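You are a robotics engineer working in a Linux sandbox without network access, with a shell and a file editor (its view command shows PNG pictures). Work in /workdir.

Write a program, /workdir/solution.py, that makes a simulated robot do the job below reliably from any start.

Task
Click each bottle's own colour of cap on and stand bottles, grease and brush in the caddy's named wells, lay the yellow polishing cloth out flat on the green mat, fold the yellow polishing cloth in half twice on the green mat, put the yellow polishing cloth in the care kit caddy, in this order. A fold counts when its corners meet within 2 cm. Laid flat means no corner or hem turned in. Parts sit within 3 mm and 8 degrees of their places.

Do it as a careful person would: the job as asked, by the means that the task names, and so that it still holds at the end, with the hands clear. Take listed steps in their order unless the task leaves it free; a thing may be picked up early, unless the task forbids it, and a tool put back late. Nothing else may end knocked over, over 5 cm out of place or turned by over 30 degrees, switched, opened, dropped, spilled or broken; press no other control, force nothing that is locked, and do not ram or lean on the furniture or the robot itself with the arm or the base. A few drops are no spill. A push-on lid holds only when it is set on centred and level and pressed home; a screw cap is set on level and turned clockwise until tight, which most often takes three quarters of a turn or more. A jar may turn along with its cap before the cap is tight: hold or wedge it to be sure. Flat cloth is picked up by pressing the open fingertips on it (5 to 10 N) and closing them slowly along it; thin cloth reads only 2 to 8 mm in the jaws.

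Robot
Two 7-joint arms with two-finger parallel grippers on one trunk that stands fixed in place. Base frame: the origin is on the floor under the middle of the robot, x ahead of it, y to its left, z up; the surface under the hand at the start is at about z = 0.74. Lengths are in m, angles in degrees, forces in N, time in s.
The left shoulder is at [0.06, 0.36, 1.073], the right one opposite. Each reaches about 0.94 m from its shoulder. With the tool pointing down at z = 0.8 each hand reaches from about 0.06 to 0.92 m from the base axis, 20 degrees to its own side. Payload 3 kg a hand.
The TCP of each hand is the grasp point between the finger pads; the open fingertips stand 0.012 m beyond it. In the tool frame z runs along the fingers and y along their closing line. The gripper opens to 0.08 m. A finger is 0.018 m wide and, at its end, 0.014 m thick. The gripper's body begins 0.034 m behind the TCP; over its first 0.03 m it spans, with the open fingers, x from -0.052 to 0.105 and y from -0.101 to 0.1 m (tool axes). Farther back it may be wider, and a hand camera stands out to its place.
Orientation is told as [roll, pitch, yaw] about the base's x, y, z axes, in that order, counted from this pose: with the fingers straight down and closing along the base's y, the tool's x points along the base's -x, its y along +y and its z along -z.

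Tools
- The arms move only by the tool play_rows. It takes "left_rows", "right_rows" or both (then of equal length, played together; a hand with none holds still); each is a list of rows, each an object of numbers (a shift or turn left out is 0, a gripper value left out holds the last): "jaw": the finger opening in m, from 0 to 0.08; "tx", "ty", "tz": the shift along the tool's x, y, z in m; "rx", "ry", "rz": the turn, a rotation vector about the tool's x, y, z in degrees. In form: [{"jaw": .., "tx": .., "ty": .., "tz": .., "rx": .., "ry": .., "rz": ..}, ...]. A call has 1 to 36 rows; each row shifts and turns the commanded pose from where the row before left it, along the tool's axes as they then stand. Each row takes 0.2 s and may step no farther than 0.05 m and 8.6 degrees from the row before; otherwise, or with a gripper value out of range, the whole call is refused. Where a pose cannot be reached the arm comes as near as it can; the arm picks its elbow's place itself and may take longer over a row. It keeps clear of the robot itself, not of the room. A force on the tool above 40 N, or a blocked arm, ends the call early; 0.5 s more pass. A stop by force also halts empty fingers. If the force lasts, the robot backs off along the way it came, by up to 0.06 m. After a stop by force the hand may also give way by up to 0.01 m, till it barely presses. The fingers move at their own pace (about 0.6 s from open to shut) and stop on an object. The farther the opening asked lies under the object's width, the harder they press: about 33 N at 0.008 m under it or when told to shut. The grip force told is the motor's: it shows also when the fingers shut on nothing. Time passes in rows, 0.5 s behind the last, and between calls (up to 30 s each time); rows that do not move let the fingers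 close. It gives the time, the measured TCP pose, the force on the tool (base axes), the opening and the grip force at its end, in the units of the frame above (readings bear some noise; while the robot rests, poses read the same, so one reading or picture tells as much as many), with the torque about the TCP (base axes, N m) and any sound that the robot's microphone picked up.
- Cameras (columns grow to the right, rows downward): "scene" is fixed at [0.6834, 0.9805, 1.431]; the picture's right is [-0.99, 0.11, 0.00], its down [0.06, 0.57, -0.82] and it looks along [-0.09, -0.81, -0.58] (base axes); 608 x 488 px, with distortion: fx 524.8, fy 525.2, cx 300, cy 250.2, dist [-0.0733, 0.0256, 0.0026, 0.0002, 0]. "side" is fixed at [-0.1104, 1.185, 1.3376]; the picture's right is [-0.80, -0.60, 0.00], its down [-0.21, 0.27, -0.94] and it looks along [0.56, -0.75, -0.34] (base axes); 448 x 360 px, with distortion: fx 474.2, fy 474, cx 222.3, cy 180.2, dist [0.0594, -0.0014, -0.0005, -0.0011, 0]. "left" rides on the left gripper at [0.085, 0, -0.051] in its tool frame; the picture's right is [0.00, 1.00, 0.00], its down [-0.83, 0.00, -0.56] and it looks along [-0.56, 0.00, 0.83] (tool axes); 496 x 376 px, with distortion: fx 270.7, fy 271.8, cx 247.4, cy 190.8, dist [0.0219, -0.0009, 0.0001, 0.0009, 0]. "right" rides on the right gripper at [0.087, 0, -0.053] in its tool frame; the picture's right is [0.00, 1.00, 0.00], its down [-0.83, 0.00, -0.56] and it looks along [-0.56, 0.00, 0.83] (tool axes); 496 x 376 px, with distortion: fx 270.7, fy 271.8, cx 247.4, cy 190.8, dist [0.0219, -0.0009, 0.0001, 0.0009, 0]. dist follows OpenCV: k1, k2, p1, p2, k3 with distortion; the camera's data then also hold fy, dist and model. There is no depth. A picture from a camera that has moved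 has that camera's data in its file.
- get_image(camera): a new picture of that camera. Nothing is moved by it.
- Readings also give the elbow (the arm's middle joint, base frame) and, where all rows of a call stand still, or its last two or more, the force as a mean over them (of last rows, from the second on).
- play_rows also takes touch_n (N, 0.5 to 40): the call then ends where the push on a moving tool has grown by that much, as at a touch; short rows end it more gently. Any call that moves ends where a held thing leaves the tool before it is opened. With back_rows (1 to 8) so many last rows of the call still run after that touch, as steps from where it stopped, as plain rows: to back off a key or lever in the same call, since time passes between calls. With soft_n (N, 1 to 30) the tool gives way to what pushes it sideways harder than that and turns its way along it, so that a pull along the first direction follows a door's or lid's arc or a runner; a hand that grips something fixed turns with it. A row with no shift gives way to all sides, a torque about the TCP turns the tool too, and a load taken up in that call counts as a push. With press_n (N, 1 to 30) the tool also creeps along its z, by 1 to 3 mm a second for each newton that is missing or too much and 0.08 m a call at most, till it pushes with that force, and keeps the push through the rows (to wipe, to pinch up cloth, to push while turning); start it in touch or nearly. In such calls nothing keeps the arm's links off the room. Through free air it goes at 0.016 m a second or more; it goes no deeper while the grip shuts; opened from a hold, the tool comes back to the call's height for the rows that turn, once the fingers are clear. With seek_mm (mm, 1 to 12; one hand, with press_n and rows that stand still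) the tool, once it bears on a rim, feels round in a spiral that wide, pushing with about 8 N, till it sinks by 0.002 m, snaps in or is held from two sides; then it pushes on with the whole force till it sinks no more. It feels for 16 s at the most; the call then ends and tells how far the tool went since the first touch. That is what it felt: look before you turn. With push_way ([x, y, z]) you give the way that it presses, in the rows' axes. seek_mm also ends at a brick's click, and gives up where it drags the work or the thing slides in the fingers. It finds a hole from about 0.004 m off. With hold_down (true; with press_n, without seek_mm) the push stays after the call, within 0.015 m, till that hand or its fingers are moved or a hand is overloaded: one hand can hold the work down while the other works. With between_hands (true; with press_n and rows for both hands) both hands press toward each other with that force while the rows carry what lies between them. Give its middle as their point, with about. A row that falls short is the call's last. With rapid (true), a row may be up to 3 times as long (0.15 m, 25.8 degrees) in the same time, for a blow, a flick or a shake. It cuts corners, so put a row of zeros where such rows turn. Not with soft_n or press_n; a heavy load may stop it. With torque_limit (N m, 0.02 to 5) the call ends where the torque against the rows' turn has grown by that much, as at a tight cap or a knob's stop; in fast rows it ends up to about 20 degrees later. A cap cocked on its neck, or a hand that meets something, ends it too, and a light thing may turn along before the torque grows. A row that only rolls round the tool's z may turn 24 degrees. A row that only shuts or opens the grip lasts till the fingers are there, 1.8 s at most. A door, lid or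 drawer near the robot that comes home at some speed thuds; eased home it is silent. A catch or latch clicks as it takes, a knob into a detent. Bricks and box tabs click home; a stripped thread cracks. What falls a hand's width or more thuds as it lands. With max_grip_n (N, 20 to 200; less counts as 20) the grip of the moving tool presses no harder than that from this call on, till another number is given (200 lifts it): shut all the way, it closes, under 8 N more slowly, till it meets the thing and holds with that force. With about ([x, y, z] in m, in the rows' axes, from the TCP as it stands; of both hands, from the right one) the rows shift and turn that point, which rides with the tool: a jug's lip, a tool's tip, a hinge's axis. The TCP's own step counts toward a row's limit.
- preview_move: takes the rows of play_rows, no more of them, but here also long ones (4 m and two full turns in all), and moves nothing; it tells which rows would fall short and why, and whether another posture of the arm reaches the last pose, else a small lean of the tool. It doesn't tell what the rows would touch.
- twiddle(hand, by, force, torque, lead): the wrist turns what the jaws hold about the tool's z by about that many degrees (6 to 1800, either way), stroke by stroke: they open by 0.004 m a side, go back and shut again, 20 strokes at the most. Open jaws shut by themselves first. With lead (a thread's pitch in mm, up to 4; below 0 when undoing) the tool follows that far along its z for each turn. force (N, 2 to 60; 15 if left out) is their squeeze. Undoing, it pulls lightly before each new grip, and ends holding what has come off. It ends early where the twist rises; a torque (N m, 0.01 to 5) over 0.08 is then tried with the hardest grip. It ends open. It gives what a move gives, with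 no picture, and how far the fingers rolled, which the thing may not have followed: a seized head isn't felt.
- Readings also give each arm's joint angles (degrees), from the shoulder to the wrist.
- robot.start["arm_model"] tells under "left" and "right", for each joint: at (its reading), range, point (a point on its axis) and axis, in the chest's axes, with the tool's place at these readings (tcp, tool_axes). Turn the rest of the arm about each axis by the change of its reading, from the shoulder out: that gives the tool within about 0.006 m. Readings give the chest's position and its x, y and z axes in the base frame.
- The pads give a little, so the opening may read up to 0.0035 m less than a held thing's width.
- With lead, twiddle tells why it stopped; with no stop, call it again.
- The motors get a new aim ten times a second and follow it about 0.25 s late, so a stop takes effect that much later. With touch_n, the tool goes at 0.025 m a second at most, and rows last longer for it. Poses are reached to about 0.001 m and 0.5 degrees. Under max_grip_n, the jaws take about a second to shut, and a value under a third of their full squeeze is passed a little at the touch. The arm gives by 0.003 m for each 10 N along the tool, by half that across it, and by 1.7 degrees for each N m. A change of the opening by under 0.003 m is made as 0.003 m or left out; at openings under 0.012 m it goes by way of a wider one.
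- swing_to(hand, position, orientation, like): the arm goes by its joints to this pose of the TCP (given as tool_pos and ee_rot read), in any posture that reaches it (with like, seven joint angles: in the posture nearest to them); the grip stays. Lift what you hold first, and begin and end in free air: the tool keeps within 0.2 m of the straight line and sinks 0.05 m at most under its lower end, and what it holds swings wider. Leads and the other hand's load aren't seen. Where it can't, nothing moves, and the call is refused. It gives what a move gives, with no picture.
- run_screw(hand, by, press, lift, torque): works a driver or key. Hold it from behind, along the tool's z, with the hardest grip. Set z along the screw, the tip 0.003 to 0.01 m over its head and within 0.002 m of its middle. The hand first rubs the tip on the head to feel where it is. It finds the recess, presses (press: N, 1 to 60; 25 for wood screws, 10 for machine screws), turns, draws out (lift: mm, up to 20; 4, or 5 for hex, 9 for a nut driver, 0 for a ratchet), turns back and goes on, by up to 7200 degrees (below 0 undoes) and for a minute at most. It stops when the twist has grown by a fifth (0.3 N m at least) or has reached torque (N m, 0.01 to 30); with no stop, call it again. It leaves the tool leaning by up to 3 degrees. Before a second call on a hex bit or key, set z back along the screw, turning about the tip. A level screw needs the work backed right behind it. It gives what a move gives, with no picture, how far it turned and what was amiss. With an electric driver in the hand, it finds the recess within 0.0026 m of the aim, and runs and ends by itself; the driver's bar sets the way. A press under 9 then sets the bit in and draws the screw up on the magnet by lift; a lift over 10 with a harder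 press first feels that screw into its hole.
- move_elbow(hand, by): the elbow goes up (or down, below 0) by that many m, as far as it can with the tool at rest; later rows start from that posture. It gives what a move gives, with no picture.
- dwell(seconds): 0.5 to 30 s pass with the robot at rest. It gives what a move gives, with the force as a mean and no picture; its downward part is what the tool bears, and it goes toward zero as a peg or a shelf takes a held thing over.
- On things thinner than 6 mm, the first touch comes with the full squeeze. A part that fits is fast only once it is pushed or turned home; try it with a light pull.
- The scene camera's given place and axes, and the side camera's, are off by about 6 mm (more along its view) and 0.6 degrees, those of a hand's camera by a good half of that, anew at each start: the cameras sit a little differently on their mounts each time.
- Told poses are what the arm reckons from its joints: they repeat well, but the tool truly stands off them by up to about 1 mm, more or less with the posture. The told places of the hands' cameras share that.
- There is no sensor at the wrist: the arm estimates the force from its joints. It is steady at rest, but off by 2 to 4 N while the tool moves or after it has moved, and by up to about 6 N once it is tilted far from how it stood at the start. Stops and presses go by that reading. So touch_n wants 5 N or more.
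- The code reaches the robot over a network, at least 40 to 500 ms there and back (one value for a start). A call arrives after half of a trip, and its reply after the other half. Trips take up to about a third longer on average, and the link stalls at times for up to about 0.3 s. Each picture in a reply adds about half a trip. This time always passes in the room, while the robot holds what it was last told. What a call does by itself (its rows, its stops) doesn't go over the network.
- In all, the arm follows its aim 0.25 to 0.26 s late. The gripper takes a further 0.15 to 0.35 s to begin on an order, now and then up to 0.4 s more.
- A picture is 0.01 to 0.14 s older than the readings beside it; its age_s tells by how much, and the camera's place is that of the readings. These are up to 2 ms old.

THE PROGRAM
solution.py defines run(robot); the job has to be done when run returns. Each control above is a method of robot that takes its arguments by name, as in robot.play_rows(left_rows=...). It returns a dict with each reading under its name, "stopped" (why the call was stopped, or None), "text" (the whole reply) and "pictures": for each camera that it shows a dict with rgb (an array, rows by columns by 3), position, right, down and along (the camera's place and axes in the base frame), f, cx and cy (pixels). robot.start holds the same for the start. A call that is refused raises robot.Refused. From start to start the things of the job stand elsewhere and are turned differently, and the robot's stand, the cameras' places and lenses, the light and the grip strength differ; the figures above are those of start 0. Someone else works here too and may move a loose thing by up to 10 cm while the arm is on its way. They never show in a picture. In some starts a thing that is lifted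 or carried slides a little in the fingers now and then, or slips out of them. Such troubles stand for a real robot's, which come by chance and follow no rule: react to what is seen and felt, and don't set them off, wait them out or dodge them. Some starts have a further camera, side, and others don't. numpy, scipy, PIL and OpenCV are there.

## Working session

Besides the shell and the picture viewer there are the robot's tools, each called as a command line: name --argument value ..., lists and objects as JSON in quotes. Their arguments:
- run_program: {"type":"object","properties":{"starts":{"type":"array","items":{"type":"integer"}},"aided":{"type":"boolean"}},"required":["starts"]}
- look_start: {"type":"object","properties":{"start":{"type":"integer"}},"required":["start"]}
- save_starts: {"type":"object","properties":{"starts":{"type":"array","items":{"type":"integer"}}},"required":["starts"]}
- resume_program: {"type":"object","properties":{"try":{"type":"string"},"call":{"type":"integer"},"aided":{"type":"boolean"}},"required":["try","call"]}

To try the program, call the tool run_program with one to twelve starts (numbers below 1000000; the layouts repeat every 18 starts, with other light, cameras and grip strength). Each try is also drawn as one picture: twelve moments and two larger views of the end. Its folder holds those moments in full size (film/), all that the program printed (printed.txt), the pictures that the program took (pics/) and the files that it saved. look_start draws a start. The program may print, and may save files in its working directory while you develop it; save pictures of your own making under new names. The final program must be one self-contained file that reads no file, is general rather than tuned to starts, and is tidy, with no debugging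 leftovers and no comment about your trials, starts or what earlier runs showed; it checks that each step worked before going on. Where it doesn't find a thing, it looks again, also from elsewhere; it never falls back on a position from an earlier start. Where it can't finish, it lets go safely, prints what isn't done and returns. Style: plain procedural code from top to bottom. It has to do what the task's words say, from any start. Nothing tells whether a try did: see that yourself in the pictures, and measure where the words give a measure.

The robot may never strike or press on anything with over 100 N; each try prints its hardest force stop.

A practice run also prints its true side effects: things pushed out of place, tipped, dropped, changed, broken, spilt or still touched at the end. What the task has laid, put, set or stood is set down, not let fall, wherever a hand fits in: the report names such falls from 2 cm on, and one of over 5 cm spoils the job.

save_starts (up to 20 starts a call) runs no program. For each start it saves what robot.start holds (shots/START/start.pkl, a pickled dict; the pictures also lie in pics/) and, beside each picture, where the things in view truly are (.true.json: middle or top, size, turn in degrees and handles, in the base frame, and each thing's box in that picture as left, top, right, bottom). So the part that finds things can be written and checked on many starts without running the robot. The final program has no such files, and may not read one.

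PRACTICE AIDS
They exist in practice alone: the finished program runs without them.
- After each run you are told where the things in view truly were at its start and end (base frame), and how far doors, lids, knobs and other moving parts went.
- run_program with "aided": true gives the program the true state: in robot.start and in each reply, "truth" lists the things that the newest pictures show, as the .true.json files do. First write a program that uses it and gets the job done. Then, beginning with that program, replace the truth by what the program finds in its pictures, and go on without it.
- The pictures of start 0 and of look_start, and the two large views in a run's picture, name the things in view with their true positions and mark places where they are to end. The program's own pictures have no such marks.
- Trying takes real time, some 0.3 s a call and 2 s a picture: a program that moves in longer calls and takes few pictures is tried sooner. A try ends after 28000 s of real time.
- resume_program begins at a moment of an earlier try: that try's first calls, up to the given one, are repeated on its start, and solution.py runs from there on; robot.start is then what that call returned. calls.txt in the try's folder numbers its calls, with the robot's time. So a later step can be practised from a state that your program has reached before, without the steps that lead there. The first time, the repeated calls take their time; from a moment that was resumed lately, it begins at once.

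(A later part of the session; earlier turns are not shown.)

```bash
cd /workdir && cat src/p2_vision.py
```

```text
# ---------------------------------------------------------------- pictures

def prepared(picture, camera):
    """A picture with its camera's pose as arrays, its colour maps, and the pixels that no finger hides."""
    view = {'camera': camera, 'rgb': balanced(picture['rgb'].astype(np.float32)),
            'told': (np.array(picture['position']), np.array([picture[name] for name in ('right', 'down', 'along')])),
            'lens': np.array([[picture['f'], 0, picture['cx']], [0, picture.get('fy', picture['f']), picture['cy']], [0, 0, 1]]),
            'dist': np.array(picture.get('dist', np.zeros(5)), float)}
    view = mounted(view, mounts.get(camera, np.zeros(6)))
    view.update(colour_maps(view['rgb']), free=np.ones(view['rgb'].shape[:2], np.float32))
    if camera in HANDS:
        pose = measured_pose(camera)
        for box in hand_boxes(width(camera))[len(HAND_BOXES):]:
            view = hiding(view, box_corners(pose, [box]))
    return view


def hiding(view, points, margin=4):
    """The view without the patch that some points span."""
    free, hull = view['free'].copy(), cv2.convexHull(project(view, points).astype(np.int32))
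    cv2.polylines(cv2.fillConvexPoly(free, hull, 0.0), [hull], True, 0.0, 2 * margin)
    return {**view, 'free': free}


def mounted(view, mount):
    """The view with its camera shifted (mm) and turned (degrees) in its own axes."""
    point, axes = view['told']
    turn = Rotation.from_rotvec(mount[3:], degrees=True).as_matrix()
    return {**view, 'at': point + mount[:3] @ axes / 1000, 'axes': turn.T @ axes}


def look(camera):
    return prepared(call('get_image', camera=camera)['pictures'][camera], camera)


def ramp(value, low, high):
    return np.clip((value - low) / (high - low), 0, 1).astype(np.float32)


def balanced(rgb):
    """The picture without the colour cast that its grey things show."""
    pixels = rgb[::4, ::4].reshape(-1, 3)
    top = pixels.max(axis=1)
    grey = (top > 50) & (top < 240) & (pixels.min(axis=1) > 0.68 * top) & (pixels @ [-0.5, 1, -0.5] < 0.07 * top)
    if grey.sum() < 200:
        return rgb
    cast = np.median(pixels[grey] / pixels[grey].mean(axis=1, keepdims=True), axis=0)
    glare = ramp(rgb.min(axis=2, keepdims=True), 225, 250)
    return rgb / (cast + glare * (cast.min() - cast))


def colour_maps(rgb):
    """For each colour of the job, how surely each pixel has it (0 to 1)."""
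    r, g, b = cv2.GaussianBlur(rgb, (0, 0), 0.7).transpose(2, 0, 1)
    top, low = np.maximum(np.maximum(r, g), b) + 10, np.minimum(np.minimum(r, g), b)
    redness = (r - g) / np.maximum(r - b, 1)
    warm = ramp((r - b) / top, 0.25, 0.45)
    greenness = g - (r + b) / 2
    greenish = ramp(greenness / top, 0.07, 0.13) * ramp((g - np.maximum(r, b)) / top, 0.0, 0.06)
    of_mat = greenness[(greenish > 0.9) & (greenness < 0.22 * top)]
    glaring = ramp(greenness / (np.percentile(of_mat, 80) if len(of_mat) > 3000 else 20), 1.25, 1.55)
    return {'blue': ramp((b - np.maximum(r, 0.9 * g)) / np.minimum(top, 150), 0.14, 0.32), 'mat': greenish,
            'green': greenish * np.maximum(ramp(greenness / top, 0.235, 0.3), glaring),
            'yellow': warm * ramp(redness, 0.46, 0.41) * ramp((g - b) / top, 0.22, 0.32),
            'wood': warm * ramp(redness, 0.36, 0.41) * ramp(redness, 0.64, 0.58),
            'orange': warm * ramp(redness, 0.58, 0.64),
            'grey': ramp((top - 10 - low) / top, 0.3, 0.2), 'light': np.log(low + 10),
            'cream': np.log(low + 10) + 1.5 * np.clip(np.log((r + 10) / (b + 10)), -0.1, 0.1)}


def project(view, points):
    local = (np.asarray(points, float) - view['at']) @ view['axes'].T
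    x, y = np.moveaxis(local[..., :2] / np.maximum(local[..., 2:], 1e-3), -1, 0)
    k1, k2, p1, p2, k3 = view['dist']
    r2 = np.minimum(x * x + y * y, 4.0)
    gain = 1 + k1 * r2 + k2 * r2 ** 2 + k3 * r2 ** 3
    bent = np.stack([x * gain + 2 * p1 * x * y + p2 * (r2 + 2 * x * x), y * gain + p1 * (r2 + 2 * y * y) + 2 * p2 * x * y], -1)
    return np.clip(bent * np.diag(view['lens'])[:2] + view['lens'][:2, 2], -2000, 2000)


def on_level(view, pixels, z):
    """Where the rays through some pixels meet the level z."""
    flat = cv2.undistortPoints(np.asarray(pixels, float).reshape(-1, 1, 2), view['lens'], view['dist']).reshape(-1, 2)
    rays = np.column_stack([flat, np.ones(len(flat))]) @ view['axes']
    return view['at'][:2] + rays[:, :2] * (np.reshape(z, (-1, 1)) - view['at'][2]) / np.minimum(rays[:, 2:], -1e-3)


def make_grid(middle, yaw, half_length, half_width, cell):
    """Level points in rows and columns; the columns advance along the yaw."""
    along, across = (np.arange(-round(half / cell), round(half / cell) + 1) * cell for half in (half_length, half_width))
    return middle[:2] + along[None, :, None] * heading(yaw) + across[:, None, None] * heading(yaw + 90)


def grid_points(grid, cells):
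    return grid[0, 0] + np.asarray(cells, float) @ np.array([grid[0, 1] - grid[0, 0], grid[1, 0] - grid[0, 0]])


def grid_cells(grid, points):
    return (points - grid[0, 0]) @ np.linalg.inv(np.array([grid[0, 1] - grid[0, 0], grid[1, 0] - grid[0, 0]]))


def from_above(view, grid, z, *names):
    """The named maps of a view as they would look from straight above, if all lay on the level z."""
    pixels = project(view, np.dstack([grid, np.full(grid.shape[:2], z)])).astype(np.float32)
    return [cv2.remap(view[name], pixels, None, cv2.INTER_LINEAR) for name in names]


def disc(radius):
    return cv2.getStructuringElement(cv2.MORPH_ELLIPSE, (2 * radius + 1, 2 * radius + 1))


def blobs(mask, least=1):
    """The connected patches of a mask, largest first, each as its cells (column, row)."""
    count, labels, stats, _ = cv2.connectedComponentsWithStats(mask.astype(np.uint8))
    order = [k for k in 1 + np.argsort(-stats[1:count, cv2.CC_STAT_AREA]) if stats[k, cv2.CC_STAT_AREA] >= least]
    return [np.argwhere(labels == k)[:, ::-1] for k in order[:40]]


def rectangle(points):
    """Middle, yaw of the long side, length and breadth of the least rectangle round some points."""
    middle, (a, b), yaw = cv2.minAreaRect((points * 1000).astype(np.float32))
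    return np.array(middle) / 1000, yaw if a >= b else yaw + 90, max(a, b) / 1000, min(a, b) / 1000


# ---------------------------------------------------------------- finding the mat, the wall and the caddy

def find_mat(views):
    """The mat's middle and the yaw of its long side, pointing away from the robot; None if it isn't seen."""
    grid = make_grid(np.array([0.65, 0.0]), 0, 0.6, 1.0, 0.004)
    best = None
    for view in views:
        green = cv2.morphologyEx((from_above(view, grid, MAT_TOP, 'mat')[0] > 0.5).astype(np.uint8), cv2.MORPH_OPEN, disc(7))
        for cells in blobs(green, 3000)[:1]:
            middle, yaw, length, breadth = rectangle(grid_points(grid, cells))
            error = abs(length - MAT_SIZE[0]) + abs(breadth - MAT_SIZE[1]) + (0 if view['camera'] in HANDS else 0.015)
            yaw = angle_of(middle) + wrap(yaw - angle_of(middle), 180)
            if error < 0.12 and (best is None or error < best[0]):
                best = error, middle + (MAT_SIZE[0] - length) / 2 * heading(yaw), yaw
    return best and best[1:]


def find_wall(views):
    """The v of the bench's back edge: the first long step in brightness behind the mat."""
    grid = make_grid(bench_point(-0.1, -0.55), world['mat_yaw'], 0.4, 0.2, 0.004)
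    edges = []
    for view in views:
        light, free, grey = from_above(view, grid, TABLE, 'light', 'free', 'grey')
        clear = cv2.erode((free * grey > 0.5).astype(np.uint8), disc(3)) > 0
        steps = np.where(clear, cv2.Sobel(cv2.GaussianBlur(light, (0, 0), 1.5), -1, 0, 1) / 8, np.nan)
        profile = np.array([abs(np.nanmedian(row)) if np.isfinite(row).sum() > 30 else 0.0 for row in steps])
        strong = np.flatnonzero(profile > max(0.012, 0.5 * profile.max()))
        if len(strong):
            edges.append(bench_coords(grid[strong[-1], 0])[1] - 0.005)
    return float(np.median(edges)) if edges else None


def find_words(view, middle, reach):
    """White words on a dark ground near a point: for each its pixel, its place and its length."""
    grid = make_grid(middle, 0, reach, reach, 0.0006)
    light, free, grey = from_above(view, grid, CADDY_TOP, 'light', 'free', 'grey')
    ground = cv2.morphologyEx(cv2.GaussianBlur(light, (0, 0), 1.0), cv2.MORPH_OPEN, disc(12))
    shine = np.clip(np.exp(light - ground) - 1.2, 0, None) * (grey > 0.3)
    letters = (shine > np.maximum(0.3, 0.3 * cv2.dilate(shine, disc(8)))).astype(np.uint8)
    inside = cv2.erode((free > 0.5).astype(np.uint8), disc(4))
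    words = []
    for cells in blobs(cv2.morphologyEx(letters, cv2.MORPH_CLOSE, disc(4)), 300):
        place, yaw, length, breadth = rectangle(grid_points(grid, cells))
        if 0.018 < length < 0.07 and 0.005 < breadth < 0.018 and inside[cells[:, 1], cells[:, 0]].all():
            place = grid_points(grid, cells.mean(axis=0))
            words.append({'pixel': project(view, at_height(place, CADDY_TOP)), 'yaw': yaw, 'length': length, 'breadth': breadth})
    return words


def caddy_points(caddy, local):
    """Points of the caddy (u along its row of wells, v toward its tray) in the base frame."""
    return caddy[:2] + np.asarray(local)[..., :2] @ np.array([heading(caddy[2]), heading(caddy[2] + 90)])


def find_caddy(view, near, reach=0.25):
    """The caddy's x, y and yaw from its labels, with the pairs (label, pixel) behind them; or None."""
    words = find_words(view, near, reach)
    pairs = [(k, word, on_level(view, word['pixel'], label[2])[0]) for word in words for k, label in enumerate(LABELS)
             if abs(word['length'] - label[3]) < 0.003 and abs(word['breadth'] - label[4]) < 0.003]
    best = None
    for (k1, word1, at1), (k2, word2, at2) in itertools.combinations(pairs, 2):
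        if k1 == k2 or abs(distance(at1, at2) - distance(LABELS[k1], LABELS[k2])) > 0.004:
            continue
        yaw = angle_of(at2 - at1) - angle_of(LABELS[k2] - LABELS[k1])
        caddy = np.array([*(at1 - caddy_points([0, 0, yaw], LABELS[k1])), yaw])
        agree = [(k, word, at) for k, word, at in pairs
                 if distance(at, caddy_points(caddy, LABELS[k])) < 0.005 and abs(wrap(word['yaw'] - yaw, 180)) < 12]
        score = len(agree) - 50 * sum(abs(word['length'] - LABELS[k, 3]) for k, word, _ in agree)
        if 'caddy' in world:
            score += 0.8 * (abs(wrap(yaw - world['caddy'][2])) < 40)
        if score > 2.4 and (best is None or score > best[0]):
            best = score, caddy, agree
    if best is None:
        return None
    _, caddy, agree = best
    labels, places = LABELS[[k for k, _, _ in agree]], np.array([at for _, _, at in agree])
    caddy = least_squares(lambda guess: 1000 * (caddy_points(guess, labels) - places).ravel(), caddy, loss='soft_l1').x
    return caddy, [(k, word['pixel']) for k, word, _ in agree]


def fit_mount(sightings, caddy):
    """How a hand's camera sits on its mount, from several views of the labels; also the mean miss in mm."""
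    def misses(unknown):
        found = [1000 * (on_level(mounted(view, unknown[:6]), [pixel for _, pixel in seen], LABELS[[k for k, _ in seen], 2])
                         - caddy_points(unknown[6:] * [0.001, 0.001, 1], LABELS[[k for k, _ in seen]])).ravel()
                 for view, seen in sightings]
        return np.concatenate(found + [0.3 * unknown[:6] / [3, 3, 3, 0.35, 0.35, 0.35]])
    fit = least_squares(misses, np.concatenate([np.zeros(6), caddy * [1000, 1000, 1]]), loss='soft_l1', f_scale=0.4)
    return fit.x[:6], np.abs(fit.fun[:-6]).mean()


# ---------------------------------------------------------------- finding the parts

def outline(name, section, yaw):
    """Points round a stretch of a part, given as pairs of height and radius, about the middle of its foot."""
    if name == 'brush':
        flat = np.array([[a, b] for a in np.linspace(-0.03, 0.03, 7) for b in (-0.01, 0.01)]) @ np.array([heading(yaw), heading(yaw + 90)])
        return np.array([[*point, z] for z, _ in section for point in flat])
    return np.array([[*(radius * heading(angle)), z] for z, radius in section for angle in range(0, 360, 15)])


def stencil(view, grid, level, name, foot, yaw):
    """Weights that add up to 1 where the part's colour should show and to -1 on a band round the part."""
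    canvas = np.zeros(grid.shape[:2], np.uint8)
    for coloured, section in sections(name):
        rays = foot + outline(name, section, yaw) - view['at']
        cells = grid_cells(grid, view['at'][:2] + rays[:, :2] * (level - view['at'][2]) / rays[:, 2:])
        cv2.fillConvexPoly(canvas, cv2.convexHull(np.round(cells * 16).astype(np.int32)), 2 if coloured else 1, shift=4)
    band = (cv2.dilate(canvas, disc(round(0.004 / distance(grid[0, 0], grid[0, 1])))) > 0) & (canvas == 0)
    return ((canvas == 2) / max((canvas == 2).sum(), 1) - band / max(band.sum(), 1)).astype(np.float32)


def sections(name):
    """A part's stretches from the foot up, each with whether it bears the part's colour."""
    part = PARTS[name]
    if world['capped'].get(name):
        return part['sections'] + [(True, [(part['seat'], CAP_RADIUS), (part['seat'] + CAP_HEIGHT, CAP_RADIUS)])]
    return part['sections']


def skin(name, foot, yaw):
    """Points all over a part."""
    profile = np.array([level for _, section in sections(name) for level in section])
    heights = np.linspace(0, profile[-1, 0], 12)
    return foot + outline(name, np.column_stack([heights, np.interp(heights, *profile[np.argsort(profile[:, 0])].T)]), yaw)


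def part_height(name):
    return sections(name)[-1][1][-1][0]


def fit_lid(view, foot, reach, cell):
    """Seeks the grease tub's pale round lid by its edge. Gives how well it fits (0 to 1), the foot and a yaw."""
    radius, level = grip_width('grease') / 2, foot[2] + part_height('grease')
    grid = make_grid(foot, 0, reach + radius + 0.004, reach + radius + 0.004, cell)
    cream, free, grey = from_above(view, grid, level, 'cream', 'free', 'grey')
    blur = max(0.8 * cell, (view['at'][2] - level) / view['lens'][0, 0])
    slopes = np.array(np.gradient(cv2.GaussianBlur(cream, (0, 0), blur / cell), cell))[::-1]
    slopes *= cv2.erode(free, disc(1 + round(2 * blur / cell))) / np.hypot(np.linalg.norm(slopes, axis=0), 0.02 / blur)
    offsets = make_grid(np.zeros(2), 0, radius + 0.004, radius + 0.004, cell).transpose(2, 0, 1)
    spans = np.linalg.norm(offsets, axis=0) + 1e-9
    ring, inside = np.exp(-0.5 * ((spans - radius) / blur) ** 2), spans < radius - 0.002
    scores = sum(cv2.matchTemplate(slope.astype(np.float32), (-offset / spans * ring / ring.sum()).astype(np.float32), cv2.TM_CCORR)
                 for slope, offset in zip(slopes, offsets))
    scores *= ramp(cv2.matchTemplate(grey, (inside / inside.sum()).astype(np.float32), cv2.TM_CCORR), 0.4, 0.7)
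    near_best = np.clip(scores - scores.max() + 0.03, 0, None)
    row, column = (np.average(index, weights=near_best) - size // 2 for index, size in zip(np.indices(scores.shape), scores.shape))
    return float(scores.max()), foot + [column * cell, row * cell, 0], 0.0


def fit_part(view, name, foot, yaw=0.0, reach=0.008, cell=0.0005):
    """Slides a part's stencil over a view. Gives how well it fits at best (0 to 1), the foot and the yaw."""
    if name == 'grease':
        return fit_lid(view, foot, reach, cell)
    level = foot[2] + 0.8 * part_height(name)
    slant = distance(foot, view['at']) / max(view['at'][2] - foot[2] - part_height(name), 0.03)
    half = 0.045 + part_height(name) * min(slant, 1.5)
    yaws = yaw + np.arange(-6.0, 6.1, 1.0) if name == 'brush' else [0.0]
    for _ in range(2):
        grid = make_grid(foot, 0, half + reach, half + reach, cell)
        colour, free = from_above(view, grid, level, PARTS[name]['colour'], 'free')
        margin = round(reach / cell)
        inner = grid[margin:-margin, margin:-margin]
        scores = np.array([cv2.matchTemplate(colour * free, stencil(view, inner, level, name, foot, turn), cv2.TM_CCORR)
                           for turn in yaws])
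        near_best = np.clip(scores - scores.max() + 0.01, 0, None)
        turn, row, column = (np.average(index, weights=near_best) for index in np.indices(scores.shape))
        foot, yaw = foot + [(column - margin) * cell, (row - margin) * cell, 0], float(np.interp(turn, range(len(yaws)), yaws))
        reach, yaws = 4 * cell, yaw + np.arange(-2.0, 2.1, 0.5) if name == 'brush' else [0.0]
    return float(scores.max()), foot, yaw


def view_middle(view):
    """The point of the bench in the middle of what a hand's camera sees past the fingers."""
    return on_level(view, [[view['lens'][0, 2], 0.35 * len(view['free'])]], TABLE)[0]


def find_part(view, name):
    """The best fit of a part in a view; None if it isn't there."""
    if name == 'grease':
        guesses = [fit_lid(view, at_height(view_middle(view), TABLE), 0.33, 0.002)[1:]]
    else:
        mask = cv2.morphologyEx((view[PARTS[name]['colour']] * view['free'] > 0.5).astype(np.uint8), cv2.MORPH_OPEN, disc(1))
        level = TABLE + 0.8 * PARTS[name].get('seat', part_height(name))
        boxes = [rectangle(on_level(view, pixels, level)) for pixels in blobs(mask, 25)]
        guesses = [(middle, yaw) for middle, yaw, length, _ in boxes if length < 0.13]
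    fits = [fit_part(view, name, at_height(middle, floor_at(middle)), yaw, 0.02, 0.001) for middle, yaw in guesses if on_bench(middle)]
    fits = [fit_part(view, name, at_height(foot, floor_at(foot)), yaw, 0.003) for score, foot, yaw in fits if score > 0.4]
    best = max(fits, key=lambda fit: fit[0], default=None)
    if best and name == 'grease':
        expected = name in world['parts'] and distance(best[1], world['parts'][name][0]) < 0.015
        return best if best[0] > (0.72 if expected else 0.82) else None
    return best if best and best[0] > 0.55 else None


def on_bench(point, beyond=0.05):
    u, v = bench_coords(point)
    return -0.7 < u < 0.25 and world['wall'] < v < MAT_SIZE[1] / 2 + beyond


def caddy_coords(points):
    caddy = world['caddy']
    return (np.asarray(points)[..., :2] - caddy[:2]) @ np.array([heading(caddy[2]), heading(caddy[2] + 90)]).T


def floor_at(point):
    """The height of what a part would stand on at a point."""
    if 'caddy' in world and (np.abs(caddy_coords(point)) < CADDY_SIZE / 2).all():
        return CADDY_FLOOR
    return MAT_TOP if (np.abs(bench_coords(point)) < MAT_SIZE / 2).all() else TABLE


# ---------------------------------------------------------------- finding the cloth

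def find_cloth(view, level=CLOTH_LEVEL):
    """The cloth's outline (anticlockwise, a point every 2 mm), its area, middle and corners; None if it isn't seen."""
    grid = make_grid(view_middle(view), 0, 0.4, 0.4, 0.001)
    yellow, free = from_above(view, grid, level, 'yellow', 'free')
    mask = cv2.morphologyEx((yellow * free > 0.5).astype(np.uint8), cv2.MORPH_CLOSE, disc(1))
    contours = cv2.findContours(cv2.morphologyEx(mask, cv2.MORPH_OPEN, disc(1)), cv2.RETR_EXTERNAL, cv2.CHAIN_APPROX_NONE)[0]
    contour = max(contours, key=cv2.contourArea, default=None)
    if contour is None or cv2.contourArea(contour) < 2000:
        return None
    cells = contour[::1 if cv2.contourArea(contour, True) > 0 else -1, 0].astype(float)
    cells = np.mean([np.roll(cells, k, axis=0) for k in (-1, 0, 1)], axis=0)
    way = np.cumsum(np.linalg.norm(cells - np.roll(cells, 1, axis=0), axis=1))
    cells = np.column_stack([np.interp(np.arange(0, way[-1], 2), way, axis, period=way[-1]) for axis in cells.T])
    clear = cv2.erode((free > 0.5).astype(np.uint8), disc(4), borderValue=0)[tuple(np.round(cells).astype(int).T[::-1])] > 0
    moments, points = cv2.moments(contour), grid_points(grid, cells)
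    return {'outline': points, 'whole': clear.all(), 'area': moments['m00'] * 1e-6, 'corners': find_corners(points, clear),
            'middle': grid_points(grid, [moments['m10'] / moments['m00'], moments['m01'] / moments['m00']])}


def fit_line(points):
    """A point of the line through some points, its direction from the first to the last, and their scatter round it."""
    _, spread, axes = np.linalg.svd(points - points.mean(axis=0))
    return points.mean(axis=0), axes[0] * np.sign(axes[0] @ (points[-1] - points[0])), spread[1] / np.sqrt(len(points))


def find_corners(outline, clear):
    """The tips of an outline, each with how much it looks like a corner of the cloth itself: square, sharp and straight."""
    ahead, behind = ((np.roll(outline, k, axis=0) - outline).T for k in (-8, 8))
    angles = (angle_of(behind) - angle_of(ahead)) % 360
    corners = []
    for k in np.flatnonzero((angles < 145) & (angles <= np.min([np.roll(angles, k) for k in range(-7, 8)], axis=0))):
        if clear[np.arange(k - 8, k + 9) % len(clear)].all():
            (a, first, bent_a), (b, second, bent_b) = (fit_line(outline[(k + way * np.arange(2, 14)) % len(outline)]) for way in (1, -1))
            angle = (angle_of(second) - angle_of(first)) % 360
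            meet = a + first * np.linalg.lstsq(np.column_stack([first, -second]), b - a, rcond=None)[0][0]
            blunt = np.linalg.norm(outline - meet, axis=1).min()
            flaws = ((angle - 90) / 22) ** 2 + (max(blunt - 0.0012, 0) / 0.002) ** 2 + ((bent_a + bent_b) / 0.0015) ** 2
            corners.append({'at': meet if blunt < 0.004 else outline[k], 'inward': heading(angle_of(first) + angle / 2),
                            'quality': float(np.exp(-flaws / 2)), 'index': k})
    return corners


def hem_flaws(cloth, a, b):
    """How little the outline, going anticlockwise from one tip to another, looks like one whole hem; under 5 it does."""
    line, outline = angle_of(b['at'] - a['at']), np.roll(cloth['outline'], -a['index'], axis=0)
    bend = np.abs((outline[:(b['index'] - a['index']) % len(outline)] - a['at']) @ heading(line + 90)).max()
    skews = wrap(np.array([angle_of(a['inward']) - 45, angle_of(b['inward']) - 135]) - line)
    return ((distance(a['at'], b['at']) - SIDE) / 0.012) ** 2 + (bend / 0.016) ** 2 + ((skews / 16) ** 2).sum() + 2 - a['quality'] - b['quality']


def tip_of(outline, near, outward, reach, pull=0.0):
    """The point of an outline, within a reach of some place, that lies farthest in a direction; None if there is none.

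    With some pull, the point of a straight stretch is the one abreast of the place.
    """
    points = outline[np.linalg.norm(outline - near, axis=1) < reach]
    return points[(points @ outward - pull * np.abs((points - near) @ [-outward[1], outward[0]])).argmax()] if len(points) else None


def corner_again(view, corner, eye):
    """Where a corner lies that was first seen from an eye. It may stand up from the mat, so it is sought along that first ray."""
    cloth, foot, options = find_cloth(view), at_height(corner['at'], CLOTH_LEVEL), []
    for rise in np.arange(0.0, 0.04, 0.002) if cloth else ():
        place = on_level(view, project(view, foot + rise * (eye - foot) / (eye - foot)[2]), CLOTH_LEVEL)[0]
        tip = tip_of(cloth['outline'], place, -corner['inward'], 0.015, 0.4)
        if tip is not None:
            options.append((distance(tip, place) + 0.15 * rise, on_level(view, project(view, at_height(tip, CLOTH_LEVEL)), CLOTH_LEVEL + rise)[0]))
    if not options:
        raise Trouble('the cloth is not where it was seen')
    return cheapest(options)[1]


def box_tips(cloth):
    """The four corners, anticlockwise, of a cloth that is roughly a rectangle; the first two share a short side."""
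    middle, yaw, _, _ = rectangle(cloth['outline'])
    return [{'at': tip_of(cloth['outline'], middle, heading(angle), 1.0), 'inward': -heading(angle)} for angle in yaw + np.arange(-45, 270, 90)]
```

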